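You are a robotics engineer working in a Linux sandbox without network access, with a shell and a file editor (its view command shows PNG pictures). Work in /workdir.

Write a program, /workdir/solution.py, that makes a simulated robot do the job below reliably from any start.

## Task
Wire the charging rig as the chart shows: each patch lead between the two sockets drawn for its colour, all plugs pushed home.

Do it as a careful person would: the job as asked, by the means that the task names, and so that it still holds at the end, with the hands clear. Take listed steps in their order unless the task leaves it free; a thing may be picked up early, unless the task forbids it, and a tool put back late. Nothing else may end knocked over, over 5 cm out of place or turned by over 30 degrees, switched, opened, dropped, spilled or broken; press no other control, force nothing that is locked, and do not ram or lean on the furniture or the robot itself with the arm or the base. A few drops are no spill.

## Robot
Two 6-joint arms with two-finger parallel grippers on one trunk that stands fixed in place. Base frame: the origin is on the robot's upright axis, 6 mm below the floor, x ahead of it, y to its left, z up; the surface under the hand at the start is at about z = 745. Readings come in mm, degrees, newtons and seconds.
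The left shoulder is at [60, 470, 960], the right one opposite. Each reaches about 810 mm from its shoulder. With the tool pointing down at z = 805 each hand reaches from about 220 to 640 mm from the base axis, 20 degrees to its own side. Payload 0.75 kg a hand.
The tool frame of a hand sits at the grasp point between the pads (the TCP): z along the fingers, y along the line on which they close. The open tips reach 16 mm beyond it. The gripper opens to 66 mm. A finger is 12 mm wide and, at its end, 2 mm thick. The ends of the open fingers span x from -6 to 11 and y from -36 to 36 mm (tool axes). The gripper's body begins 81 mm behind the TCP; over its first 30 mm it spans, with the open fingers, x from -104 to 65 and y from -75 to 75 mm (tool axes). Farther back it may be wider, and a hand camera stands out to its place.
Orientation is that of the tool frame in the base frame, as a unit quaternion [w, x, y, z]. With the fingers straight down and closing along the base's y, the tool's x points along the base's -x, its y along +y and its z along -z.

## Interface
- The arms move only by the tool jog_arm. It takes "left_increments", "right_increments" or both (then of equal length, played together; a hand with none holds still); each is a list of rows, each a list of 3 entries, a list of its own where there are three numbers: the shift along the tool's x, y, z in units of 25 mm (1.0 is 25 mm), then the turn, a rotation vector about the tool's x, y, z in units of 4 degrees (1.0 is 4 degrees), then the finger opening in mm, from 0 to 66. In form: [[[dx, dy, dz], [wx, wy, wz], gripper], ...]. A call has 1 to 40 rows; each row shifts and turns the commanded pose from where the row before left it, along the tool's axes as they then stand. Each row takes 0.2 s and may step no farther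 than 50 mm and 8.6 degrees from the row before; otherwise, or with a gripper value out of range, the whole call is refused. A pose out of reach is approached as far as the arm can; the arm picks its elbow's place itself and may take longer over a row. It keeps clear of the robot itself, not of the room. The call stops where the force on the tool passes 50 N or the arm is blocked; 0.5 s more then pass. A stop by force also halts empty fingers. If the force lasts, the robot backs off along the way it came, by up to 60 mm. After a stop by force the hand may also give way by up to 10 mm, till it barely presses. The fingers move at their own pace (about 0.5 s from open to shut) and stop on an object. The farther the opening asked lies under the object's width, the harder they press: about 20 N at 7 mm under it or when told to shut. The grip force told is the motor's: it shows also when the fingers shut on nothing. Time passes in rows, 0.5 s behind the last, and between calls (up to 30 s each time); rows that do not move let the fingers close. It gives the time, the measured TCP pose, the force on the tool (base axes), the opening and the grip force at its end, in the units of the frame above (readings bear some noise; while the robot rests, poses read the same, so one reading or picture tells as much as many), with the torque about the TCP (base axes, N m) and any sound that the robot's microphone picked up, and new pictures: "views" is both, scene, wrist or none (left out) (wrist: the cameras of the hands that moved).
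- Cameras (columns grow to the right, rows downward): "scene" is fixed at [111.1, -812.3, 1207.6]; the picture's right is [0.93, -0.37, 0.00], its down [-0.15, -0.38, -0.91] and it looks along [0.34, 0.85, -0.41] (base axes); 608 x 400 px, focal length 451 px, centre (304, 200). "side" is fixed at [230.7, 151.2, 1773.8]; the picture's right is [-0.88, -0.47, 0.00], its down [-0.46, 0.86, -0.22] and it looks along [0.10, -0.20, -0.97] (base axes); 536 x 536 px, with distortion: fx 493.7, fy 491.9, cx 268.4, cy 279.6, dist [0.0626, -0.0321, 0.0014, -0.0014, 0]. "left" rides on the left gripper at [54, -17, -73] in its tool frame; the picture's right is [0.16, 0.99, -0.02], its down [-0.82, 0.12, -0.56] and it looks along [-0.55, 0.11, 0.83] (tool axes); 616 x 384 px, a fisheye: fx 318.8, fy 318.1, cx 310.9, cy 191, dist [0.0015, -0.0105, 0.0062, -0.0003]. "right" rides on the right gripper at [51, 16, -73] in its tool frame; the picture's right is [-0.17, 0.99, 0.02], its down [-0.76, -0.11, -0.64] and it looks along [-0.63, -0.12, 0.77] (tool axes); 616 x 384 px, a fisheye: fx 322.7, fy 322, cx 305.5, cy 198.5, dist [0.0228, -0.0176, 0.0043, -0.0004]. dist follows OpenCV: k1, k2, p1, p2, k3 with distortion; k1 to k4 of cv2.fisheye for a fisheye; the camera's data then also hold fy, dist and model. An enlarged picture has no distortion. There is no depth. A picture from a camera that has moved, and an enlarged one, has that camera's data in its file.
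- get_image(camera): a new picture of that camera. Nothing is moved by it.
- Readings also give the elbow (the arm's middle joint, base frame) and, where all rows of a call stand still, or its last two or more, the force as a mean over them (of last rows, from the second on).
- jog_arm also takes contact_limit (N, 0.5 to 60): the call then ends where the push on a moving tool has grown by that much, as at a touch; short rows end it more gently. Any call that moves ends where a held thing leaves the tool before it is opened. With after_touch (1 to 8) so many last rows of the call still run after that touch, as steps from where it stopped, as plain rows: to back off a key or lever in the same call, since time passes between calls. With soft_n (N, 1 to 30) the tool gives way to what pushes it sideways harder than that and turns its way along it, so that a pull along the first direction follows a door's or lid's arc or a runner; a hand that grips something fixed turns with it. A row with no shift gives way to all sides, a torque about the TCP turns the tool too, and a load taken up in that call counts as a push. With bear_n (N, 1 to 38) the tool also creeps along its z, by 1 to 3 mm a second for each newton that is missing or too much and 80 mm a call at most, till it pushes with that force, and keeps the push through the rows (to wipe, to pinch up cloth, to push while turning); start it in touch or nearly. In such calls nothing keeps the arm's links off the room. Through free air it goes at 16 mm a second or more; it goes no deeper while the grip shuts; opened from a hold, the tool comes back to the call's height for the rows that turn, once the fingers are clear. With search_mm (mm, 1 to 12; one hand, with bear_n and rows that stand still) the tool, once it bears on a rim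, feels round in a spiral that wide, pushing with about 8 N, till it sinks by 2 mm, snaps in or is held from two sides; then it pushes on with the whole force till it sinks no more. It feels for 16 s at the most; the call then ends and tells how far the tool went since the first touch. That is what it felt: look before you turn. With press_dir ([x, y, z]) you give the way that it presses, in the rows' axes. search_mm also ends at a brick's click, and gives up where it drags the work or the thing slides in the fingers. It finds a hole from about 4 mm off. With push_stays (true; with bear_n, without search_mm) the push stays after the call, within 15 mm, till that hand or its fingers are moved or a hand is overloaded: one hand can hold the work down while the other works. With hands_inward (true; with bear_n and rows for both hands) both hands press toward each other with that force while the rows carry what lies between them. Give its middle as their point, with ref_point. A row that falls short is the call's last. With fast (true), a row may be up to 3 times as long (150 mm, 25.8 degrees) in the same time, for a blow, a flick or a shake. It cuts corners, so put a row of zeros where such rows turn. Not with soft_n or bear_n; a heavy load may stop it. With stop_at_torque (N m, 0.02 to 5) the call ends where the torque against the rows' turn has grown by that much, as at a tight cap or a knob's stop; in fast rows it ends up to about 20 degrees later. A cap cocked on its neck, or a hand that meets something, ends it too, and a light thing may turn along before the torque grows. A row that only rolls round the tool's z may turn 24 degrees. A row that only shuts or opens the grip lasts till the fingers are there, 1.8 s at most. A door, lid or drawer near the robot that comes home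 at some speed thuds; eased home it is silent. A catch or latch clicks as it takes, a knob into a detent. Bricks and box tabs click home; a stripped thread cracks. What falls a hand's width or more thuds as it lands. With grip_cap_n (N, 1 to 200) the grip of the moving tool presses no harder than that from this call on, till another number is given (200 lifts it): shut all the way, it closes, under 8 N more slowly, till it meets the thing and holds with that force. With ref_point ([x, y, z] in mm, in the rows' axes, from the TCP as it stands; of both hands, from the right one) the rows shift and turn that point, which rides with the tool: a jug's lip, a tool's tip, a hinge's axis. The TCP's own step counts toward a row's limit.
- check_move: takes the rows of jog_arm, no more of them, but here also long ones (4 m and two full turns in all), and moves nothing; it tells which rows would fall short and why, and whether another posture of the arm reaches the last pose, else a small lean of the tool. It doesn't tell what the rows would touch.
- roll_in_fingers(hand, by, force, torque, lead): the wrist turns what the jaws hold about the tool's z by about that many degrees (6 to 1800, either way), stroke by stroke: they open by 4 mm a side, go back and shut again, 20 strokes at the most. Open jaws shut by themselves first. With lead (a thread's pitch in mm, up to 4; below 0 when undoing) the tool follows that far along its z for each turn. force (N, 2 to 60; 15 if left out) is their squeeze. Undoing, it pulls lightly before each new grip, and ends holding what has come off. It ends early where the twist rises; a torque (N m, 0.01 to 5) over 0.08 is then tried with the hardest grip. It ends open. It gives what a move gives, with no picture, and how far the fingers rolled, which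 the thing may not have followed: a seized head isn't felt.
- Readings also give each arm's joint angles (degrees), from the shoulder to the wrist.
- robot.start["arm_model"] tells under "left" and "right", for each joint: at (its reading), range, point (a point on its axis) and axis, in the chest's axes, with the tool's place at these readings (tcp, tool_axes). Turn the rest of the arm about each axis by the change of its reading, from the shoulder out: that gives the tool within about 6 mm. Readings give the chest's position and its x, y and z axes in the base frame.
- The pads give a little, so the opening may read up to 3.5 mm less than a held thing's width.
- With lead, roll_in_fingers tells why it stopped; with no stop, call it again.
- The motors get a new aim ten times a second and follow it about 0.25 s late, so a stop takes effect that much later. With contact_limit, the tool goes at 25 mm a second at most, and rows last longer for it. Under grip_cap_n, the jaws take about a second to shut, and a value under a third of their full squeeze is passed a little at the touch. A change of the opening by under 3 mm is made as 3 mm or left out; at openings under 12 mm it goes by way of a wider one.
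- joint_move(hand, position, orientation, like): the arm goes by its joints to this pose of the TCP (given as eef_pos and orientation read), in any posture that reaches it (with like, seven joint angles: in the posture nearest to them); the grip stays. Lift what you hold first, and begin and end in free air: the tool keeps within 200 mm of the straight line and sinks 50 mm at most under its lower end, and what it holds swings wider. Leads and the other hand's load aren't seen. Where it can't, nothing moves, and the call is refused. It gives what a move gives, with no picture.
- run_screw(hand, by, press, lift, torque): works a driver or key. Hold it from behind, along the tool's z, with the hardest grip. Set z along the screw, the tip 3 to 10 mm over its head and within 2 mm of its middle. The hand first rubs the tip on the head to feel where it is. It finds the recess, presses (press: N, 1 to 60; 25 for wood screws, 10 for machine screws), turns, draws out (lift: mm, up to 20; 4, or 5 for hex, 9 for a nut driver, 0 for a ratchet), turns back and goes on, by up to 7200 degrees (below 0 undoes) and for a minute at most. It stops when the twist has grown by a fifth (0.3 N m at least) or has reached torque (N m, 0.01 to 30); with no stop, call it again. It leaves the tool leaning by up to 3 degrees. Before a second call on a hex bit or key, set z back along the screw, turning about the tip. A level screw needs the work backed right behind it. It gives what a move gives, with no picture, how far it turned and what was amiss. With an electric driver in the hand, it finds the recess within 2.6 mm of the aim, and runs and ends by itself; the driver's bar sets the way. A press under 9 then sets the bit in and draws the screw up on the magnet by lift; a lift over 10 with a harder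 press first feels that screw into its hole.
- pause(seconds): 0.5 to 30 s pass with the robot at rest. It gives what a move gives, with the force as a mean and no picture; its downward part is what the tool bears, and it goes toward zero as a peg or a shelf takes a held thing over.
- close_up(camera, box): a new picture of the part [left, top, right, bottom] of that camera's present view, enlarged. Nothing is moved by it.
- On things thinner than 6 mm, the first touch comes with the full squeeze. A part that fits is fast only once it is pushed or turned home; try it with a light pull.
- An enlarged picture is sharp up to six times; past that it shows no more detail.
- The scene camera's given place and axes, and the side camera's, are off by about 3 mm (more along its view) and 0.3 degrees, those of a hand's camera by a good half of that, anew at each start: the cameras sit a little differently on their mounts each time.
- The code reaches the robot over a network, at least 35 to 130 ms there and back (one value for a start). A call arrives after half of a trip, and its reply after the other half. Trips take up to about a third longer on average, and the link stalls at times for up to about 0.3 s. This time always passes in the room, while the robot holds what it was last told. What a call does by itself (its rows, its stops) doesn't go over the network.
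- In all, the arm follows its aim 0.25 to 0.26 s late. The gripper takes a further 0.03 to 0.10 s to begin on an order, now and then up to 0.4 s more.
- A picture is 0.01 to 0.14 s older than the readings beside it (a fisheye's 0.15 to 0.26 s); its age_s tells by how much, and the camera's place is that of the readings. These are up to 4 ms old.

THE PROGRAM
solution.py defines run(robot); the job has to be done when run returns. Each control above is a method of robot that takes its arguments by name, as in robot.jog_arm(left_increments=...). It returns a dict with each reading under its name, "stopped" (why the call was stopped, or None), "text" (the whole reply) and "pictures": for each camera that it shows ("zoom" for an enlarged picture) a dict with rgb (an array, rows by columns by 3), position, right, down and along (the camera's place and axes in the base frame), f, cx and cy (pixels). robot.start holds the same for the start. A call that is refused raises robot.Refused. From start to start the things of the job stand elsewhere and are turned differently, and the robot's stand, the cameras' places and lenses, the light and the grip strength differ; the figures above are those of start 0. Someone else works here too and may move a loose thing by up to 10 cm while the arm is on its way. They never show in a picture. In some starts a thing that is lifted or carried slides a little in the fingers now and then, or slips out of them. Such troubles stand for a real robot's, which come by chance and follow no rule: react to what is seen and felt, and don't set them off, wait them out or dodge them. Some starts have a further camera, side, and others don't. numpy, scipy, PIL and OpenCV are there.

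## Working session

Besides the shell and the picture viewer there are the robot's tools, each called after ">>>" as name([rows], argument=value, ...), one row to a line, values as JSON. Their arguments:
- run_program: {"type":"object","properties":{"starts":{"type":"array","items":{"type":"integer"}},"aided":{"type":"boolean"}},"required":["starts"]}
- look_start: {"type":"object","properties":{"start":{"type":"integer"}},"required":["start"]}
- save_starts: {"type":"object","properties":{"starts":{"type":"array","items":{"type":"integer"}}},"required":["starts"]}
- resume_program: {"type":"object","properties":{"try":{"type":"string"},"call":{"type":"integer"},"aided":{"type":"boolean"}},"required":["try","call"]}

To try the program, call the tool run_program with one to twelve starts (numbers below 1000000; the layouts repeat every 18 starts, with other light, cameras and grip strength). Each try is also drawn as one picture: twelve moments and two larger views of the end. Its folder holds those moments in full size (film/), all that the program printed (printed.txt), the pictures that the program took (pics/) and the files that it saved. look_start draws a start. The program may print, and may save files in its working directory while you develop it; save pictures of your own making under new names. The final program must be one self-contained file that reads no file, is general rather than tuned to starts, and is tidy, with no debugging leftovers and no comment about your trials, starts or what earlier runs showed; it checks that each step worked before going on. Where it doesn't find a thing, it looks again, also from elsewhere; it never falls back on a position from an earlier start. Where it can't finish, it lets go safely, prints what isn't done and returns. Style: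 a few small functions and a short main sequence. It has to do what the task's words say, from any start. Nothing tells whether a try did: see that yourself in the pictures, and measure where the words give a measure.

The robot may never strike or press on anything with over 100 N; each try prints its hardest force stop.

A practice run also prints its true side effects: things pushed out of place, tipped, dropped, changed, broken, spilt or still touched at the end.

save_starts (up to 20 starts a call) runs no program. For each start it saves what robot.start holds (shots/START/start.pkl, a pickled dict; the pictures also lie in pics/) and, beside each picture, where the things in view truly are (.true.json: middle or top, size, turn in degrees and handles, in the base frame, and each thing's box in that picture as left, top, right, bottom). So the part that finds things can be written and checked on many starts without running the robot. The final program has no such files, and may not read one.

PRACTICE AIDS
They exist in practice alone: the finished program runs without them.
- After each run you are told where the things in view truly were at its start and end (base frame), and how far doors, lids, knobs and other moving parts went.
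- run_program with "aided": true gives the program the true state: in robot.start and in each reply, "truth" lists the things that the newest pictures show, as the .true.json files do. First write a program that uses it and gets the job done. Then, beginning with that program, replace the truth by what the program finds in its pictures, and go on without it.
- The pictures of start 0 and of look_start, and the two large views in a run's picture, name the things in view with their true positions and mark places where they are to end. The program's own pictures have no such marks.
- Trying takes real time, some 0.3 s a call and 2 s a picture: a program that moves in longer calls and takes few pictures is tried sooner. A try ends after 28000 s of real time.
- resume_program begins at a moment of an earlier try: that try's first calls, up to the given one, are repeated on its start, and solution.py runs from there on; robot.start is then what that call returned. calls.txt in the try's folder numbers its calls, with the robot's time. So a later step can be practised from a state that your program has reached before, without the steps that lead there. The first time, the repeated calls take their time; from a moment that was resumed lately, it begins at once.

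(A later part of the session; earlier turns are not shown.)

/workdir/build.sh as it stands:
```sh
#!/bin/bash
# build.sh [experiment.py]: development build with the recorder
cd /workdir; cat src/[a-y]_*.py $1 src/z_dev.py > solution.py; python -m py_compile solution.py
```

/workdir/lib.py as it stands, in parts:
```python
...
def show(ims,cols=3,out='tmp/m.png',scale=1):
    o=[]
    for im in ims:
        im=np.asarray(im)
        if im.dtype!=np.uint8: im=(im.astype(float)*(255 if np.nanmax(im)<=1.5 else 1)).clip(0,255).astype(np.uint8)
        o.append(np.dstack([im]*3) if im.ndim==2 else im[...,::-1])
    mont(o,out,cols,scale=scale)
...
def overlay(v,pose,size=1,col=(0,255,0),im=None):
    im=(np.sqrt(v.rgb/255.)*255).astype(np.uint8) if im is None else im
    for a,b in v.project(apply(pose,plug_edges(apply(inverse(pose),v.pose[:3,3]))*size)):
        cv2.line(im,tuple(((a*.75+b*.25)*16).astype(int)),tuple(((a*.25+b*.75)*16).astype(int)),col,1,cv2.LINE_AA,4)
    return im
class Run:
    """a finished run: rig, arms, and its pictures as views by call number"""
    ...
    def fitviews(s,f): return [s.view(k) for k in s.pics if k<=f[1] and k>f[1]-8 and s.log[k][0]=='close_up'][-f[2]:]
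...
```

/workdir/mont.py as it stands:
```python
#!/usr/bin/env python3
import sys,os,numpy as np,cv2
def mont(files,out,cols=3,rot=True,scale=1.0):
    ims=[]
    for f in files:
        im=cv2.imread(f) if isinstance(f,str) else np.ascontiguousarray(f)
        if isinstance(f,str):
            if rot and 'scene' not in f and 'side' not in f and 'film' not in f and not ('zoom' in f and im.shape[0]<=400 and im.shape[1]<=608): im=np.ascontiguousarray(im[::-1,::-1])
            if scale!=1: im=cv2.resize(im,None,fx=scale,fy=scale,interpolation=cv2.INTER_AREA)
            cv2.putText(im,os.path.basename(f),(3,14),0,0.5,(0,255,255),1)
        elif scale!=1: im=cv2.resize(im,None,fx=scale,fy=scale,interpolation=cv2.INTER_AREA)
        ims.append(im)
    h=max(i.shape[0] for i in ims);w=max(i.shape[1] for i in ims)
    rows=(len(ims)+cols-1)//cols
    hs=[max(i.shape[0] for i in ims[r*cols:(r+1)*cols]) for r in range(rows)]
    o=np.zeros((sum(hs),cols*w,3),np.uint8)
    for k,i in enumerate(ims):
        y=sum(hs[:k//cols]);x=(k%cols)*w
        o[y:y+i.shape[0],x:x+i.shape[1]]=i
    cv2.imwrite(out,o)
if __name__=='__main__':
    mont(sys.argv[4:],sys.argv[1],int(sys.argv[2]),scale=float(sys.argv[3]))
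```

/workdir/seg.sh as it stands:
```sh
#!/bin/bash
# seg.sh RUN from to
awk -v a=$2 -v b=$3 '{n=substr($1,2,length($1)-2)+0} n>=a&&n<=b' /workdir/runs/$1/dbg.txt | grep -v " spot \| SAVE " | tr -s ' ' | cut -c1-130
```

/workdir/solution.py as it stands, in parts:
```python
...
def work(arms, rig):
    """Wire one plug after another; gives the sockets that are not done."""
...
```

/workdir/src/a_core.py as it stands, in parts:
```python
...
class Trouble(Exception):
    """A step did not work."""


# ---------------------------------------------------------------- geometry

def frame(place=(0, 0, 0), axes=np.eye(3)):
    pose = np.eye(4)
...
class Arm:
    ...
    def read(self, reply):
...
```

>>> run_program(starts=[0,1,2,3,4,5,6,8])

```text
start 0: the program ran to its end; ended at 308 s after 180 calls; force stops 0; side effects: none; picture: runs/024_start0/film.png
truly, at the start (base frame, mm): red patch lead middle [380.0, 96.0, 749.0]; red patch plug middle [471.0, 149.0, 752.0], turned -73.0 degrees; red patch plug middle [480.0, 95.0, 752.0], turned -74.0 degrees; yellow patch lead middle [392.0, 309.0, 748.0]; yellow patch plug middle [497.0, 294.0, 752.0], turned -112.0 degrees; yellow patch plug middle [478.0, 246.0, 752.0], turned -112.0 degrees; purple patch lead middle [338.0, -138.0, 748.0]; purple patch plug middle [439.0, -121.0, 752.0], turned -95.0 degrees; purple patch plug middle [434.0, -173.0, 752.0], turned -95.0 degrees; black patch lead middle [360.0, 9.0, 749.0]; black patch plug middle [458.0, -29.0, 752.0], turned -124.0 degrees; black patch plug middle [430.0, -74.0, 752.0], turned -127.0 degrees; blue patch lead middle [280.0, -362.0, 749.0]; blue patch plug middle [378.0, -331.0, 752.0], turned -87.0 degrees; blue patch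 plug middle [379.0, -383.0, 752.0], turned -89.0 degrees; green patch lead middle [296.0, -291.0, 748.0]
truly, at the end (base frame, mm): red patch lead middle [397.0, 118.0, 761.0]; red patch plug middle [471.0, 148.0, 752.0], turned -91.0 degrees; red patch plug middle [509.0, 119.0, 790.0], turned -94.0 degrees; yellow patch lead middle [392.0, 309.0, 748.0]; yellow patch plug middle [497.0, 294.0, 752.0], turned -112.0 degrees; yellow patch plug middle [478.0, 246.0, 752.0], turned -112.0 degrees; purple patch lead middle [338.0, -137.0, 748.0]; purple patch plug middle [439.0, -121.0, 752.0], turned -95.0 degrees; purple patch plug middle [435.0, -172.0, 752.0], turned -95.0 degrees; black patch lead middle [379.0, 29.0, 753.0]; black patch plug middle [432.0, -44.0, 752.0], turned -158.0 degrees; black patch plug middle [430.0, -73.0, 752.0], turned -146.0 degrees; blue patch lead middle [280.0, -362.0, 749.0]; blue patch plug middle [378.0, -331.0, 752.0], turned -87.0 degrees; blue patch plug middle [379.0, -383.0, 752.0], turned -89.0 degrees; green patch lead middle [296.0, -291.0, 748.0]
CRASH                                                                          ^^^^^^
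NameError: name 'NoPlug' is not defined

start 1: the program ran to its end; ended at 613 s after 350 calls; force stops 0; side effects: none; picture: runs/024_start1/film.png
truly, at the start (base frame, mm): red patch lead middle [348.0, 339.0, 745.0]; red patch plug middle [445.0, 314.0, 748.0], turned -121.0 degrees; red patch plug middle [419.0, 268.0, 748.0], turned -119.0 degrees; yellow patch lead middle [437.0, 454.0, 745.0]; yellow patch plug middle [533.0, 501.0, 748.0], turned -82.0 degrees; yellow patch plug middle [540.0, 449.0, 748.0], turned -82.0 degrees; purple patch lead middle [362.0, 62.0, 745.0]; purple patch plug middle [458.0, 93.0, 748.0], turned -87.0 degrees; purple patch plug middle [461.0, 41.0, 748.0], turned -87.0 degrees; black patch lead middle [387.0, 278.0, 746.0]; black patch plug middle [489.0, 252.0, 748.0], turned -120.0 degrees; black patch plug middle [463.0, 206.0, 748.0], turned -120.0 degrees; blue patch lead middle [355.0, -144.0, 745.0]; blue patch plug middle [444.0, -191.0, 748.0], turned -133.0 degrees; blue patch plug middle [408.0, -229.0, 748.0], turned -133.0 degrees; green patch lead middle [335.0, -54.0, 745.0]
truly, at the end (base frame, mm): red patch lead middle [425.0, 359.0, 767.0]; red patch plug middle [522.0, 409.0, 784.0], turned -94.0 degrees; red patch plug middle [514.0, 296.0, 784.0], turned -94.0 degrees; yellow patch lead middle [437.0, 455.0, 745.0]; yellow patch plug middle [533.0, 501.0, 748.0], turned -82.0 degrees; yellow patch plug middle [540.0, 449.0, 748.0], turned -82.0 degrees; purple patch lead middle [407.0, 70.0, 765.0]; purple patch plug middle [502.0, 122.0, 784.0], turned -94.0 degrees; purple patch plug middle [495.0, 8.0, 784.0], turned -94.0 degrees; black patch lead middle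 [382.0, 137.0, 754.0]; black patch plug middle [450.0, 245.0, 750.0], turned -68.0 degrees; black patch plug middle [498.0, 49.0, 784.0], turned -94.0 degrees; blue patch lead middle [355.0, -144.0, 745.0]; blue patch plug middle [444.0, -191.0, 748.0], turned -133.0 degrees; blue patch plug middle [408.0, -229.0, 748.0], turned -133.0 degrees; green patch lead middle [335.0, -54.0, 745.0]
CRASH                                                                          ^^^^^^
NameError: name 'NoPlug' is not defined

start 2: the program ran to its end; ended at 882 s after 491 calls; force stops 0; side effects: none; picture: runs/024_start2/film.png
truly, at the start (base frame, mm): red patch lead middle [330.0, 246.0, 746.0]; red patch plug middle [430.0, 221.0, 749.0], turned -118.0 degrees; red patch plug middle [405.0, 176.0, 749.0], turned -119.0 degrees; yellow patch lead middle [300.0, 326.0, 746.0]; yellow patch plug middle [380.0, 396.0, 749.0], turned -63.0 degrees; yellow patch plug middle [404.0, 349.0, 749.0], turned -63.0 degrees; purple patch lead middle [323.0, -103.0, 745.0]; purple patch plug middle [402.0, -38.0, 749.0], turned -65.0 degrees; purple patch plug middle [424.0, -85.0, 749.0], turned -65.0 degrees; black patch lead middle [320.0, 131.0, 745.0]; black patch plug middle [424.0, 108.0, 749.0], turned -117.0 degrees; black patch plug middle [400.0, 61.0, 749.0], turned -117.0 degrees; blue patch lead middle [289.0, -276.0, 767.0]; blue patch plug middle [391.0, -282.0, 750.0], turned 179.0 degrees; blue patch plug middle [368.0, -323.0, 749.0], turned 177.0 degrees; green patch lead middle [313.0, -190.0, 745.0]
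truly, at the end (base frame, mm): red patch lead middle [351.0, 262.0, 763.0]; red patch plug middle [442.0, 325.0, 787.0], turned -88.0 degrees; red patch plug middle [444.0, 213.0, 787.0], turned -89.0 degrees; yellow patch lead middle [303.0, 321.0, 746.0]; yellow patch plug middle [380.0, 396.0, 749.0], turned -62.0 degrees; yellow patch plug middle [406.0, 348.0, 749.0], turned -61.0 degrees; purple patch lead middle [352.0, -22.0, 766.0]; purple patch plug middle [445.0, 34.0, 787.0], turned -89.0 degrees; purple patch plug middle [447.0, -77.0, 787.0], turned -90.0 degrees; black patch lead middle [349.0, 58.0, 764.0]; black patch plug middle [444.0, 156.0, 787.0], turned -89.0 degrees; black patch plug middle [446.0, -33.0, 787.0], turned -90.0 degrees; blue patch lead middle [354.0, -178.0, 767.0]; blue patch plug middle [447.0, -122.0, 787.0], turned -89.0 degrees; blue patch plug middle [448.0, -233.0, 787.0], turned -89.0 degrees; green patch lead middle [354.0, -223.0, 768.0]
CRASH                                                                          ^^^^^^
NameError: name 'NoPlug' is not defined

start 3: the program ran to its end; ended at 767 s after 405 calls; force stops 0; side effects: none; picture: runs/024_start3/film.png
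truly, at the start (base frame, mm): red patch lead middle [391.0, 199.0, 741.0]; red patch plug middle [477.0, 252.0, 745.0], turned -73.0 degrees; red patch plug middle [492.0, 202.0, 745.0], turned -73.0 degrees; yellow patch lead middle [305.0, 278.0, 741.0]; yellow patch plug middle [383.0, 349.0, 745.0], turned -61.0 degrees; yellow patch plug middle [407.0, 304.0, 745.0], turned -61.0 degrees; purple patch lead middle [383.0, -92.0, 741.0]; purple patch plug middle [440.0, -17.0, 745.0], turned -59.0 degrees; purple patch plug middle [482.0, -54.0, 745.0], turned -54.0 degrees; black patch lead middle [354.0, 24.0, 741.0]; black patch plug middle [421.0, 106.0, 745.0], turned -54.0 degrees; black patch plug middle [452.0, 64.0, 745.0], turned -54.0 degrees; blue patch lead middle [405.0, -334.0, 741.0]; blue patch plug middle [490.0, -280.0, 745.0], turned -72.0 degrees; blue patch plug middle [506.0, -330.0, 745.0], turned -72.0 degrees; green patch lead middle [390.0, -127.0, 744.0]
truly, at the end (base frame, mm): red patch lead middle [435.0, 257.0, 764.0]; red patch plug middle [526.0, 318.0, 781.0], turned -87.0 degrees; red patch plug middle [531.0, 205.0, 781.0], turned -87.0 degrees; yellow patch lead middle [445.0, 180.0, 756.0]; yellow patch plug middle [528.0, 278.0, 781.0], turned -87.0 degrees; yellow patch plug middle [538.0, 76.0, 781.0], turned -88.0 degrees; purple patch lead middle [450.0, -32.0, 762.0]; purple patch plug middle [540.0, 29.0, 781.0], turned -87.0 degrees; purple patch plug middle [545.0, -84.0, 781.0], turned -87.0 degrees; black patch lead middle [443.0, 51.0, 761.0]; black patch plug middle [534.0, 151.0, 781.0], turned -87.0 degrees; black patch plug middle [543.0, -42.0, 781.0], turned -88.0 degrees; blue patch lead middle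 [405.0, -334.0, 741.0]; blue patch plug middle [490.0, -280.0, 745.0], turned -72.0 degrees; blue patch plug middle [506.0, -330.0, 745.0], turned -72.0 degrees; green patch lead middle [387.0, -152.0, 765.0]
CRASH                                                                          ^^^^^^
NameError: name 'NoPlug' is not defined

start 4: the program ran to its end; ended at 1147 s after 609 calls; force stops 0; side effects: none; picture: runs/024_start4/film.png
truly, at the start (base frame, mm): red patch lead middle [303.0, 146.0, 746.0]; red patch plug middle [379.0, 215.0, 750.0], turned -62.0 degrees; red patch plug middle [403.0, 169.0, 750.0], turned -62.0 degrees; yellow patch lead middle [301.0, 296.0, 744.0]; yellow patch plug middle [404.0, 320.0, 750.0], turned -91.0 degrees; yellow patch plug middle [403.0, 268.0, 750.0], turned -91.0 degrees; purple patch lead middle [428.0, -48.0, 747.0]; purple patch plug middle [531.0, -45.0, 750.0], turned -103.0 degrees; purple patch plug middle [519.0, -96.0, 750.0], turned -103.0 degrees; black patch lead middle [362.0, 50.0, 747.0]; black patch plug middle [460.0, 93.0, 750.0], turned -81.0 degrees; black patch plug middle [469.0, 41.0, 750.0], turned -81.0 degrees; blue patch lead middle [423.0, -275.0, 747.0]; blue patch plug middle [524.0, -291.0, 750.0], turned -114.0 degrees; blue patch plug middle [503.0, -338.0, 750.0], turned -114.0 degrees; green patch lead middle [369.0, -214.0, 748.0]
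truly, at the end (base frame, mm): red patch lead middle [502.0, 268.0, 799.0]; red patch plug middle [556.0, 319.0, 789.0], turned -91.0 degrees; red patch plug middle [553.0, 206.0, 789.0], turned -92.0 degrees; yellow patch lead middle [458.0, 177.0, 764.0]; yellow patch plug middle [555.0, 276.0, 789.0], turned -91.0 degrees; yellow patch plug middle [550.0, 76.0, 789.0], turned -92.0 degrees; purple patch lead middle [453.0, -25.0, 773.0]; purple patch plug middle [549.0, 27.0, 789.0], turned -91.0 degrees; purple patch plug middle [547.0, -84.0, 789.0], turned -91.0 degrees; black patch lead middle [473.0, 73.0, 773.0]; black patch plug middle [552.0, 149.0, 789.0], turned -91.0 degrees; black patch plug middle [547.0, -39.0, 789.0], turned -92.0 degrees; blue patch lead middle [450.0, -182.0, 769.0]; blue patch plug middle [546.0, -129.0, 789.0], turned -91.0 degrees; blue patch plug middle [543.0, -240.0, 789.0], turned -91.0 degrees; green patch lead middle [449.0, -227.0, 771.0]

start 5: the program ran to its end; ended at 653 s after 350 calls; force stops 0; side effects: none; picture: runs/024_start5/film.png
truly, at the start (base frame, mm): red patch lead middle [376.0, 189.0, 744.0]; red patch plug middle [452.0, 258.0, 747.0], turned -62.0 degrees; red patch plug middle [475.0, 212.0, 747.0], turned -61.0 degrees; yellow patch lead middle [290.0, 322.0, 744.0]; yellow patch plug middle [375.0, 386.0, 747.0], turned -67.0 degrees; yellow patch plug middle [395.0, 339.0, 747.0], turned -67.0 degrees; purple patch lead middle [381.0, -66.0, 744.0]; purple patch plug middle [454.0, 4.0, 747.0], turned -61.0 degrees; purple patch plug middle [479.0, -42.0, 747.0], turned -61.0 degrees; black patch lead middle [306.0, 78.0, 744.0]; black patch plug middle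 [396.0, 109.0, 747.0], turned -85.0 degrees; black patch plug middle [420.0, 61.0, 747.0], turned -94.0 degrees; blue patch lead middle [294.0, -218.0, 745.0]; blue patch plug middle [396.0, -211.0, 747.0], turned -98.0 degrees; blue patch plug middle [387.0, -257.0, 747.0], turned -100.0 degrees; green patch lead middle [368.0, -162.0, 744.0]
truly, at the end (base frame, mm): red patch lead middle [393.0, 284.0, 765.0]; red patch plug middle [482.0, 358.0, 785.0], turned -87.0 degrees; red patch plug middle [486.0, 245.0, 785.0], turned -88.0 degrees; yellow patch lead middle [396.0, 231.0, 767.0]; yellow patch plug middle [483.0, 317.0, 785.0], turned -88.0 degrees; yellow patch plug middle [491.0, 116.0, 785.0], turned -88.0 degrees; purple patch lead middle [401.0, 8.0, 769.0]; purple patch plug middle [493.0, 68.0, 785.0], turned -87.0 degrees; purple patch plug middle [498.0, -44.0, 785.0], turned -88.0 degrees; black patch lead middle [371.0, 179.0, 757.0]; black patch plug middle [488.0, 190.0, 785.0], turned -88.0 degrees; black patch plug middle [425.0, 64.0, 747.0], turned -145.0 degrees; blue patch lead middle [294.0, -218.0, 745.0]; blue patch plug middle [396.0, -211.0, 747.0], turned -98.0 degrees; blue patch plug middle [387.0, -257.0, 747.0], turned -100.0 degrees; green patch lead middle [368.0, -162.0, 744.0]
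CRASH                                                                          ^^^^^^
NameError: name 'NoPlug' is not defined

start 6: the program ran to its end; ended at 576 s after 305 calls; force stops 0; side effects: none; picture: runs/024_start6/film.png
truly, at the start (base frame, mm): red patch lead middle [324.0, 104.0, 744.0]; red patch plug middle [407.0, 164.0, 747.0], turned -68.0 degrees; red patch plug middle [425.0, 115.0, 747.0], turned -68.0 degrees; yellow patch lead middle [375.0, 255.0, 744.0]; yellow patch plug middle [480.0, 262.0, 747.0], turned -100.0 degrees; yellow patch plug middle [471.0, 211.0, 747.0], turned -100.0 degrees; purple patch lead middle [434.0, -88.0, 744.0]; purple patch plug middle [535.0, -73.0, 747.0], turned -96.0 degrees; purple patch plug middle [529.0, -125.0, 747.0], turned -96.0 degrees; black patch lead middle [351.0, 45.0, 744.0]; black patch plug middle [458.0, 51.0, 747.0], turned -101.0 degrees; black patch plug middle [447.0, 0.0, 747.0], turned -101.0 degrees; blue patch lead middle [361.0, -366.0, 744.0]; blue patch plug middle [437.0, -297.0, 747.0], turned -63.0 degrees; blue patch plug middle [460.0, -343.0, 747.0], turned -63.0 degrees; green patch lead middle [439.0, -250.0, 744.0]
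truly, at the end (base frame, mm): red patch lead middle [336.0, 76.0, 744.0]; red patch plug middle [407.0, 164.0, 747.0], turned -60.0 degrees; red patch plug middle [444.0, 65.0, 747.0], turned -70.0 degrees; yellow patch lead middle [375.0, 255.0, 744.0]; yellow patch plug middle [480.0, 262.0, 747.0], turned -100.0 degrees; yellow patch plug middle [471.0, 211.0, 747.0], turned -100.0 degrees; purple patch lead middle [461.0, -78.0, 768.0]; purple patch plug middle [556.0, -22.0, 785.0], turned -89.0 degrees; purple patch plug middle [555.0, -134.0, 785.0], turned -90.0 degrees; black patch lead middle [419.0, -29.0, 757.0]; black patch plug middle [478.0, 70.0, 747.0], turned -65.0 degrees; black patch plug middle [555.0, -90.0, 785.0], turned -90.0 degrees; blue patch lead middle [460.0, -234.0, 767.0]; blue patch plug middle [555.0, -178.0, 785.0], turned -90.0 degrees; blue patch plug middle [554.0, -290.0, 784.0], turned -90.0 degrees; green patch lead middle [450.0, -238.0, 755.0]
CRASH                                                                          ^^^^^^
NameError: name 'NoPlug' is not defined

start 8: the program ran to its end; ended at 1102 s after 580 calls; force stops 0; side effects: none; picture: runs/024_start8/film.png
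truly, at the start (base frame, mm): red patch lead middle [340.0, 157.0, 747.0]; red patch plug middle [434.0, 202.0, 749.0], turned -78.0 degrees; red patch plug middle [442.0, 149.0, 749.0], turned -79.0 degrees; yellow patch lead middle [444.0, 318.0, 746.0]; yellow patch plug middle [539.0, 366.0, 749.0], turned -77.0 degrees; yellow patch plug middle [551.0, 315.0, 749.0], turned -77.0 degrees; purple patch lead middle [368.0, -17.0, 746.0]; purple patch plug middle [465.0, -48.0, 749.0], turned -122.0 degrees; purple patch plug middle [437.0, -92.0, 749.0], turned -122.0 degrees; black patch lead middle [383.0, 93.0, 746.0]; black patch plug middle [491.0, 94.0, 749.0], turned -104.0 degrees; black patch plug middle [479.0, 43.0, 749.0], turned -103.0 degrees; blue patch lead middle [322.0, -272.0, 747.0]; blue patch plug middle [414.0, -224.0, 750.0], turned -76.0 degrees; blue patch plug middle [425.0, -276.0, 749.0], turned -77.0 degrees; green patch lead middle [390.0, -234.0, 746.0]
truly, at the end (base frame, mm): red patch lead middle [474.0, 260.0, 770.0]; red patch plug middle [574.0, 305.0, 788.0], turned -96.0 degrees; red patch plug middle [562.0, 193.0, 788.0], turned -96.0 degrees; yellow patch lead middle [472.0, 190.0, 780.0]; yellow patch plug middle [570.0, 262.0, 789.0], turned -96.0 degrees; yellow patch plug middle [548.0, 64.0, 788.0], turned -96.0 degrees; purple patch lead middle [443.0, -29.0, 767.0]; purple patch plug middle [542.0, 15.0, 788.0], turned -96.0 degrees; purple patch plug middle [530.0, -95.0, 788.0], turned -96.0 degrees; black patch lead middle [449.0, 51.0, 764.0]; black patch plug middle [556.0, 136.0, 788.0], turned -96.0 degrees; black patch plug middle [535.0, -50.0, 788.0], turned -97.0 degrees; blue patch lead middle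 [424.0, -184.0, 770.0]; blue patch plug middle [525.0, -140.0, 788.0], turned -96.0 degrees; blue patch plug middle [513.0, -250.0, 788.0], turned -97.0 degrees; green patch lead middle [469.0, -232.0, 787.0]
```

```bash
cd /workdir && python - <<'E'
p='/workdir/src/a_core.py'; s=open(p).read()
s=s.replace('''    """A step did not work."""
''','''    """A step did not work."""


class NoPlug(Trouble):
    """What looked like a plug may be none."""
''',1); open(p,'w').write(s)
E
cat > lint.py <<'E'
import ast,builtins,sys
src=open(sys.argv[1]).read(); t=ast.parse(src); bound=set(dir(builtins)); used=set()
for n in ast.walk(t):
    if isinstance(n,ast.Name): (used if isinstance(n.ctx,ast.Load) else bound).add(n.id)
    elif isinstance(n,(ast.FunctionDef,ast.ClassDef)): bound.add(n.name)
    elif isinstance(n,ast.arg): bound.add(n.arg)
    elif isinstance(n,ast.alias): bound.add((n.asname or n.name).split('.')[0])
    elif isinstance(n,ast.ExceptHandler) and n.name: bound.add(n.name)
import symtable
top=symtable.symtable(src,'s','exec'); G={s.get_name() for s in top.get_symbols() if s.is_assigned() or s.is_imported()}|set(dir(builtins))
def walk(tb):
    for s in tb.get_symbols():
        if s.is_global() and s.is_referenced() and s.get_name() not in G and s.get_name()!='BASE': print('UNDEFINED',s.get_name(),'in',tb.get_name())
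    for c in tb.get_children(): walk(c)
walk(top)
print('unused:',sorted(G-used-set(dir(builtins))))
E
echo "python lint.py solution.py" >> build.sh; ./build.sh; python rep.py 024 all | cut -c1-200
```

```text
unused: ['_', 'restore', 'resume', 'scene_zoom']
== 024_start0 CRASH                                                                          ^^^^^^
NameError: name 'NoPlug' is not defined
[93] red>2 l (-27,169,20) t26 m51/46/44/45 probes2 up3,out0 F22 home -0.5/49
[135] m51 | [145] NOTE tug black left [-72.9 105.9  12.9 -11.6 -12.1  91.6] | [150] NOTE pinch 2.20 [ 1.1 -0.4  1.5 -0.2  0.2  0.1]
[154] purple>7 r (-54,-105,-1) t26 m38/36 up3,out0 | [171] TROUBLE something lies under the fingers
[171] m | [180] Traceback (most recent call last):
    return score - 0.3 * (x > 0 or abs(y) > 400) - 0.2 * sum(isinstance(trouble, NoPlug) for trouble in setbacks.at(plug))
                                                         ~~~^^^^^^^^^^^^^^^^^^^^^^^^^^^^^^^^^^^^^^^^^^^^^^^^^^^^^^^^^^^^^^
  File "solution.py", line 764, in <genexpr>
    return score - 0.3 * (x > 0 or abs(y) > 400) - 0.2 * sum(isinstance(trouble, NoPlug) for trouble in setbacks.at(plug))
                                                                                 ^^^^^^
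NameError: name 'NoPlug' is not defined

[180] cpu 91.52

== 024_start1 CRASH                                                                          ^^^^^^
NameError: name 'NoPlug' is not defined
[99] purple>5 l (-43,-16,7) t26 m43/43/51/51 probes2 up3,out0 F18 home -0.5/45
[138] purple>7 l (-35,-69,-12) t26 m42/33/49 probes1 up3,out0 F18 home -0.9/53
[171] red>0 l (-72,196,-26) t18 m46/42/45 probes1 up19,out0 F31 home -0.7/50
[207] black>6 l RELAY (-43,88,-54) t35 m45/39/45 up3,out0
[230] black>6 l (-65,-66,-25) t26 m41/41/42 probes1 up3,out0 F18 home -2.0/48
[262] red>2 l (-89,150,-52) t22 m45/45/45 probes1 up3,out9 F22 home -1.0/50
[294] black>3 l (-47,145,31) t26 m49/43/41/33/22/25/20 probes4 up3,out0 F14 NOSNAP | [340] TROUBLE the plug does not sit right in the fingers
[340] m | [350] Traceback (most recent call last):
    return score - 0.3 * (x > 0 or abs(y) > 400) - 0.2 * sum(isinstance(trouble, NoPlug) for trouble in setbacks.at(plug))
                                                         ~~~^^^^^^^^^^^^^^^^^^^^^^^^^^^^^^^^^^^^^^^^^^^^^^^^^^^^^^^^^^^^^^
  File "solution.py", line 764, in <genexpr>
    return score - 0.3 * (x > 0 or abs(y) > 400) - 0.2 * sum(isinstance(trouble, NoPlug) for trouble in setbacks.at(plug))
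                                                                                 ^^^^^^
NameError: name 'NoPlug' is not defined

[350] cpu 113.94

== 024_start2 CRASH                                                                          ^^^^^^
NameError: name 'NoPlug' is not defined
[101] purple>7 r (-24,-102,24) t26 m35/28/37 probes1 up3,out0 F18 home -0.5/42
[134] green>9 r (-39,-178,3) t26 m39/36/36 probes1 up3,out0 F22 home -0.6/45
[167] blue>8 r (-56,-304,-1) t18 m37/38/38 up3,out0 | [186] TROUBLE the plug cannot be put in as it is held
[186] blue>8 r (-56,-141,17) t26 m36/33/38 probes1 up3,out0 F18 home -0.5/45
[221] purple>5 r (-45,-58,7) t26 m36/37/37 probes1 up3,out0 F18 home -0.5/55
[252] black>6 l (-47,35,-27) t26 m39/41/39 probes1 up3,out0 F18 home -0.8/47
[286] blue>10 r (-76,-333,-56) t26 m37/38/37 probes1 up3,out0 F18 home -0.3/46
[317] green>11 r (-34,-230,2) t22 m38/36/36 probes1 up3,out0 F22 home 0.1/48
[351] black>3 l (-22,85,23) t26 m50/49/40 probes1 up3,out0 F18 home -0.3/46
[383] m43 | [393] NOTE tug red left [-63.5 217.5  14.8  11.1 -15.9 -34.1] | [398] NOTE pinch 2.30 [ 3.  -0.7  0.2 -0.1  0.4  0.3]
[402] red>2 l (-41,149,-28) t18 m43/42/48 probes1 up3,out0 F18 home -0.2/52
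[433] red>0 l (-52,217,-27) t18 m45/40/48 probes1 up3,out0 F22 home -0.1/48
[465] yellow>4 l (-40,333,28) t26 m48/44 up3,out0 | [482] TROUBLE something lies under the fingers
[482] m | [491] Traceback (most recent call last):
    return score - 0.3 * (x > 0 or abs(y) > 400) - 0.2 * sum(isinstance(trouble, NoPlug) for trouble in setbacks.at(plug))
                                                         ~~~^^^^^^^^^^^^^^^^^^^^^^^^^^^^^^^^^^^^^^^^^^^^^^^^^^^^^^^^^^^^^^
  File "solution.py", line 764, in <genexpr>
    return score - 0.3 * (x > 0 or abs(y) > 400) - 0.2 * sum(isinstance(trouble, NoPlug) for trouble in setbacks.at(plug))
                                                                                 ^^^^^^
NameError: name 'NoPlug' is not defined

[491] cpu 163.60

== 024_start3 CRASH                                                                          ^^^^^^
NameError: name 'NoPlug' is not defined
[91] red>2 l (-40,192,14) t26 m48/47/47 probes1 up3,out0 F18 home -0.5/50
[122] black>3 l (-117,101,33) t26 m47/43/41 probes1 up3,out0 F18 home -0.1/46
[154] purple>7 r (-63,-61,33) t26 m37/34/40 probes1 up3,out0 F18 home -0.1/52
[185] purple>5 r (-95,-7,47) t26 m37/32/43 probes1 up3,out0 F22 home -0.3/54
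[218] black>6 l (-76,48,-25) t40 m47/46/28 probes1 up3,out0 F18 home -0.8/45
[251] yellow>4 l (-120,298,25) t26 m51/47/55 probes1 up3,out0 F18 home -0.7/63
[284] yellow>1 l (-144,315,88) t26 m43/41/50 probes1 up3,out0 F18 home -0.1/50
[316] red>0 l (-14,255,18) t32 m46/44/27/31 probes1 up47,out0 | [343] TROUBLE the plug does not sit right in the fingers
[343] red>0 l (-44,307,33) t26 m46/45/52 probes1 up3,out0 F22 home -0.5/47
[379] green>11 r (-80,-192,-11) t26 m42/40 up3,out0 | [396] TROUBLE something lies under the fingers
[396] m | [405] Traceback (most recent call last):
    return score - 0.3 * (x > 0 or abs(y) > 400) - 0.2 * sum(isinstance(trouble, NoPlug) for trouble in setbacks.at(plug))
                                                         ~~~^^^^^^^^^^^^^^^^^^^^^^^^^^^^^^^^^^^^^^^^^^^^^^^^^^^^^^^^^^^^^^
  File "solution.py", line 764, in <genexpr>
    return score - 0.3 * (x > 0 or abs(y) > 400) - 0.2 * sum(isinstance(trouble, NoPlug) for trouble in setbacks.at(plug))
                                                                                 ^^^^^^
NameError: name 'NoPlug' is not defined

[405] cpu 123.23

== 024_start4 
[91] green>9 r (-92,-171,19) t22 m34/28/32 probes1 up3,out0 F18 home -0.7/45
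[122] purple>7 r (-27,-114,-11) t26 m36/40/33 probes1 up3,out9 F18 home -1.3/48
[153] blue>8 r (-19,-311,-22) t26 m41/39/34 probes1 up3,out0 F18 home -0.7/44
[185] black>3 l (-91,78,10) t26 m48/40/37 probes1 up3,out0 F22 home 0.3/47
[218] blue>10 r (-45,-347,-52) t32 m34/37/31 probes1 up3,out0 F18 home -0.8/44
[249] green>11 r (-69,-224,-1) t26 m37/32/36 probes1 up3,out0 F18 home -1.0/45
[281] black>6 l (-78,21,-30) t32 m41/44/28 probes1 up3,out0 F18 home -1.4/48
[313] purple>5 r (-17,-62,-11) t40 m35/40/15 up3,out0 | [332] TROUBLE the plug does not sit right in the fingers
[332] red>0 l (-176,202,29) t26 m47/44/39 probes1 up3,out0 F18 home -0.6/46
[369] red>2 l (-135,139,-65) t26 m45/44/40 probes1 up3,out12 F18 home -0.5/47
[403] m28 | [413] NOTE tug purple right [-118.6  -23.6   11.8    1.8  -11.9   17. ] | [418] NOTE pinch 2.00 [ 0.6  0.9 -0.4  0.1 -0.1  0.1]
[422] purple>5 r (-100,-16,45) t26 m35/35/34 probes1 up3,out0 F14 home -0.8/52
[452] yellow>4 l (-152,250,0) t18 m36/34/39 probes1 up7,out43 F18 home -0.2/51
[483] yellow>1 l (-154,300,84) t26 m43/33/23 probes1 up19,out0 F-14 NOSNAP home -3.4/37 -2.9/36 3.5/14 3.2/14
[549] yellow>1 l (-64,270,44) t26 m43/43/40 probes1 up3,out15 F22 home -0.9/30
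[581] m home -0.8/47 -0.5/30 -0.6/47 -0.2/46 -0.9/52 -0.7/42 -0.6/52 -0.6/50 -0.8/45 -0.7/44 -0.9/44 -0.7/45
== 024_start5 CRASH                                                                          ^^^^^^
NameError: name 'NoPlug' is not defined
[95] purple>7 r (-19,-92,26) t26 m34/30/34 probes1 up3,out0 F18 home -1.0/49
[127] yellow>4 l (-88,290,20) t26 m48/44/53 probes1 up3,out0 F18 home -0.9/51
[160] yellow>1 l (-112,315,80) t22 m46/37/48 probes1 up3,out0 F22 home -0.2/48
[193] red>0 l (-34,209,26) t18 m46/42/48 probes1 up3,out0 F22 home -0.7/46
[227] red>2 l (-15,160,-8) t26 m47/46/50 probes1 up3,out0 F22 home -0.5/49
[260] black>3 l (-95,57,2) t26 m50/46/46 probes1 up3,out0 F22 home -0.5/46
[293] purple>5 r (-43,-48,12) t26 m35/36/35 probes1 up3,out0 F22 home -0.3/49
[326] m30 | [336] NOTE tug black left [-48.1 141.5  14.9  12.  -15.2 -27.6] | [341] NOTE pinch 0.00 [ 2.3 -1.1  0.8  0.1  0.5 -0.1] | [341] Traceback (most recent call last): | [341] TROUBLE crash
                ~~~~~^^^^
  File "solution.py", line 1088, in wire
    return tug(arms, rig, leads, k, apply(plug, (-55 - 10 * tries, 0, 0)))
  File "solution.py", line 985, in tug
    raise NoPlug("the fingers did not find the cord")
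          ^^^^^^
NameError: name 'NoPlug' is not defined

[341] TROUBLE crash
[341] m | [350] Traceback (most recent call last):
    return score - 0.3 * (x > 0 or abs(y) > 400) - 0.2 * sum(isinstance(trouble, NoPlug) for trouble in setbacks.at(plug))
                                                         ~~~^^^^^^^^^^^^^^^^^^^^^^^^^^^^^^^^^^^^^^^^^^^^^^^^^^^^^^^^^^^^^^
  File "solution.py", line 764, in <genexpr>
    return score - 0.3 * (x > 0 or abs(y) > 400) - 0.2 * sum(isinstance(trouble, NoPlug) for trouble in setbacks.at(plug))
                                                                                 ^^^^^^
NameError: name 'NoPlug' is not defined

[350] cpu 119.29

== 024_start6 CRASH                                                                          ^^^^^^
NameError: name 'NoPlug' is not defined
[89] purple>7 r (-26,-91,-5) t26 m39/41/37 probes1 up3,out12 F22 home -0.7/43
[121] purple>5 r (-20,-38,0) t26 m37/40/43 probes1 up3,out12 F18 home -0.2/54
[152] black>6 r (-108,32,-11) t32 m47/44/30 probes1 up3,out0 F18 home -0.2/47
[184] blue>8 r (-118,-258,28) t18 m39/33/34 probes1 up11,out0 F18 home -0.4/44
[215] green>9 r (-16,-194,-2) t26 m40/40/39 probes1 up3,out0 F18 home -0.5/45
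[246] blue>10 r (-94,-309,-62) t26 m35/36/40 probes1 up3,out0 F22 home 0.0/43
[279] green>11 r (-18,-242,-3) t32 m40/28 up3,out0 | [296] TROUBLE something lies under the fingers
[296] m | [305] Traceback (most recent call last):
    return score - 0.3 * (x > 0 or abs(y) > 400) - 0.2 * sum(isinstance(trouble, NoPlug) for trouble in setbacks.at(plug))
                                                         ~~~^^^^^^^^^^^^^^^^^^^^^^^^^^^^^^^^^^^^^^^^^^^^^^^^^^^^^^^^^^^^^^
  File "solution.py", line 764, in <genexpr>
    return score - 0.3 * (x > 0 or abs(y) > 400) - 0.2 * sum(isinstance(trouble, NoPlug) for trouble in setbacks.at(plug))
                                                                                 ^^^^^^
NameError: name 'NoPlug' is not defined

[305] cpu 113.19

== 024_start8 
[93] purple>7 r (-93,-110,-25) t26 m37/35/42 probes1 up3,out0 F22 home -0.2/44
[125] blue>8 r (-102,-235,19) t18 m38/40/44 probes1 up3,out0 F18 home -0.2/46
[157] black>6 l (-66,32,-6) t32 m56/36/30 probes1 up3,out0 F18 home -1.1/46
[189] purple>5 r (-25,-14,21) t40 m41/40/38 probes1 up3,out9 F18 home 0.6/54
[222] green>9 r (-39,-191,18) t22 m38/40/42 probes1 up3,out0 F22 home -0.4/47
[255] black>3 l (-59,90,33) t26 m48/46/38 probes1 up3,out0 F22 home -0.4/52
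[287] yellow>4 l (-26,316,19) t26 m52/47/48 probes1 up3,out0 F22 home -0.3/54
[320] green>11 r (-22,-241,9) t22 m40/41/42 probes1 up3,out12 F25 home -0.7/49
[355] blue>10 r (-131,-306,-70) t26 m30/26/32 probes1 up11,out0 F-20 NOSNAP home -3.2/44 -3.1/46 6.3/15 1.5/14
[422] blue>10 r (-53,-254,-37) t26 m28/35/36 probes1 up3,out0 F22 home -1.1/45
[454] red>0 l (-129,190,20) t26 m55/41/44 probes1 up3,out0 F22 home -0.6/47
[486] red>2 l (-92,127,-59) t26 m35/34/34 probes1 up11,out59 F22 home -0.5/50
[519] yellow>1 l (-116,362,80) t26 m44/33/44 probes1 up3,out0 F22 home -0.6/48
[552] m home -1.0/47 -0.7/49 -0.5/49 -0.6/51 -0.7/55 -0.5/47 -0.3/52 -0.4/43 -0.0/43 -0.5/47 -0.5/46 -0.4/46
```

```bash
cd /workdir && for a in "0 135 171" "2 465 482" "3 379 396" "6 279 296" "1 311 340" "2 180 186" "3 326 343" "4 323 332"; do set -- $a; echo "-- $1"; ./seg.sh 024_start$1 $2 $3 | grep -v "costs\|approach\|JOB" | cut -c1-95; done; python - <<'E'
from lib import *
ims=[]
for s,ks in ((0,(166,)),(2,(477,186)),(3,(391,337,343)),(6,(291,)),(1,(313,319,326,333,340)),(4,(332,))):
    R=Run('024_start%d'%s)
    for k in ks:
        f=min(R.fits,key=lambda f:abs(f[1]-k)); v=R.fitviews(f)[-1]
        im=np.ascontiguousarray(overlay(v,f[3],f[4])[::-1,::-1]); cv2.putText(im,'%d %s %d'%(s,*f[:2]),(5,25),0,.8,(255,255,0),2); ims.append(cv2.resize(im,(380,380),interpolation=cv2.INTER_AREA))
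show(ims,5)
E
```

```text
-- 0
[135] home [-0.5 0.7 -0.3 0.4 -0.3 0.3] 0.49
[145] fit1 [-35.2 46.3 -1.4 -0.2 -1.1 -56.6] 0.51 [-1.8 1. -1.4 0.3 -1. -1.6] 2
[145] NOTE tug black left [-72.9 105.9 12.9 -11.6 -12.1 91.6]
[150] NOTE pinch 2.20 [ 1.1 -0.4 1.5 -0.2 0.2 0.1]
[164] fit1 [ -54.2 -105.7 1.1 -1.6 -1.7 -1.4] 0.38 [-2.2 1.3 1.1 -1.6 -1.7 -1.4] 2
[166] fit2 [ -54.2 -105.8 0.8 -1.1 -0.6 -1.2] 0.36
[171] down [-0.7 9.3 10. 0.9 -1. 1.8] [ 2.5 3.6 18.9] 10 3
[171] TROUBLE something lies under the fingers
-- 2
[465] home [-0.1 0.3 -0.2 -0.4 -0.4 -0.2] 0.48
[475] fit1 [-40.6 333. 1.7 -0.7 -1.4 28.1] 0.48 [ 0.9 2.6 1.7 -1. -1.2 3.1] 2
[477] fit2 [-40.5 332.9 0.8 0.1 -0.1 28.1] 0.44
[482] down [ 0. -5.3 6.7 -1.7 -0.9 1.1] [-14.5 3.8 22.3] 10 3
[482] TROUBLE something lies under the fingers
-- 3
[379] home [-0.5 0.7 0.1 1.2 -0.1 0.4] 0.47
[389] fit1 [ -80.5 -192.5 0.7 -0.3 -1.5 -11.1] 0.42 [-0.5 1.8 0.7 -0.1 -1.5 3.9] 2
[391] fit2 [ -80.3 -192. -0.3 0. -0.3 -10.6] 0.40
[396] down [ 0.6 7.6 10.1 0.8 -1. 0.9] [-1.6 1.2 19.3] 10 3
[396] TROUBLE something lies under the fingers
-- 6
[279] home [ 0. -0.2 0.2 -1.4 -1.2 0.3] 0.43
[289] fit1 [ -18.6 -242.6 0.9 -0.3 -2.1 -3.2] 0.40 [-3.4 -0.6 0.9 -0.2 -2.1 1.8] 2
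[291] fit2 [ -18.7 -242.6 -1.4 1.3 0.1 -4.6] 0.28
[296] down [ 1.1 11. 11.9 0.6 -1.3 1.7] [ 3.6 6.5 16.9] 10 3
[296] TROUBLE something lies under the fingers
-- 1
[311] gap 10.10 0.94
[314] hand [-2.3 0.7 1.1 0.3 2.3 -0.4] 0.41 10.10
[317] aimed [-19.5 0.8 -0.6 0.1 0.1 -0.1] [-5.6 2.5 3.3]
[318] probe [-16.1 -1. -3.2 0.4 1.2 0.3] [-27.4 9.5 11.7]
[320] hand [ 2.1 -0.4 -0.3 0.1 11.7 0.1] 0.33 10.10
[323] aimed [-20.6 -0.8 -0.2 -0.2 0.1 -0. ] [-5.5 4.4 2.7]
[324] probe [-11.3 -2. -5. -0.1 1.1 -0.1] [-8. 2.6 1.4]
[326] hand [-1.6 0.2 0.7 0.1 0.4 0.3] 0.22 10.10
[329] aimed [-18.9 0.7 -0.1 -0.3 0.2 0.6] [-6.1 2. 2.9]
[330] probe [-12.8 -1.3 -6.4 -0.2 1.4 -0.2] [-7.9 3.4 -0.3]
[332] hand [-0.8 -0.3 0.3 0.2 -1.3 -0.3] 0.25 10.10
[336] aimed [-19.1 -0. 0.6 -0. -0. -0. ] [-3.8 2.9 4.2]
[337] probe [-12.8 -1.2 -2.8 0. 0.3 -0.3] [-14.9 6.5 8.5]
[338] push 14 [-13. -0.9 -2.6 0.1 0.3 -0.7] [-8. -0.9 -3.5] 10.10 
[340] hand [ 0.3 0.1 -0.3 -0.2 0.3 -0. ] 0.20 10.10
[340] TROUBLE the plug does not sit right in the fingers
-- 2
[182] down [-0.4 -0. -0.2 -0.5 0.1 1.1] [-5.2 -1.6 3.7] 0 3
[183] gap 10.90 1.00
[186] hand [ 1.6 1. -0.4 -0. -6.3 0.1] 0.38 10.90
[186] TROUBLE the plug cannot be put in as it is held
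-- 3
[326] fit1 [-14.9 255.8 0.7 -0.4 -1.6 18.4] 0.46 [-1.3 0.2 0.7 -0.7 -1.5 -1.6] 2
[328] fit2 [-15. 255.5 1.2 -0.5 -0.4 18.3] 0.44
[331] down [-16.1 -4.7 -2. -0.3 1.1 -0.3] [-29.8 7.2 17.5] 0 47
[332] gap 9.40 0.97
[335] hand [ 4.1 1. -1.5 0.1 -2.2 -0.2] 0.27 9.40
[340] aimed [-19.4 -0.1 -0.8 0.1 0.4 0.2] [ 2.5 -2.4 -3.7]
[341] probe [-11.3 -2.2 -4.1 -0.2 0.9 0.1] [-12.8 2.9 3. ]
[343] hand [ 6.8 2.2 -0.9 0.5 -6.9 0.6] 0.31 9.20
[343] TROUBLE the plug does not sit right in the fingers
-- 4
[323] fit1 [-17.5 -62.9 -0.6 0.5 -0.1 -11.6] 0.35 [-2.2 -0.3 -0.6 0.5 -0. -1.6] 2
[325] fit2 [-17.6 -62.7 -0.3 0.4 0. -11.2] 0.40
[328] down [-0.3 -1.4 -1.1 -0.2 0.1 -0.2] [ -8.9 -10.6 4.1] 0 3
[329] gap 11.20 1.02
[332] hand [ 2.5 -0.3 -1.7 -0.5 0.7 0.1] 0.15 11.20
[332] TROUBLE the plug does not sit right in the fingers
```

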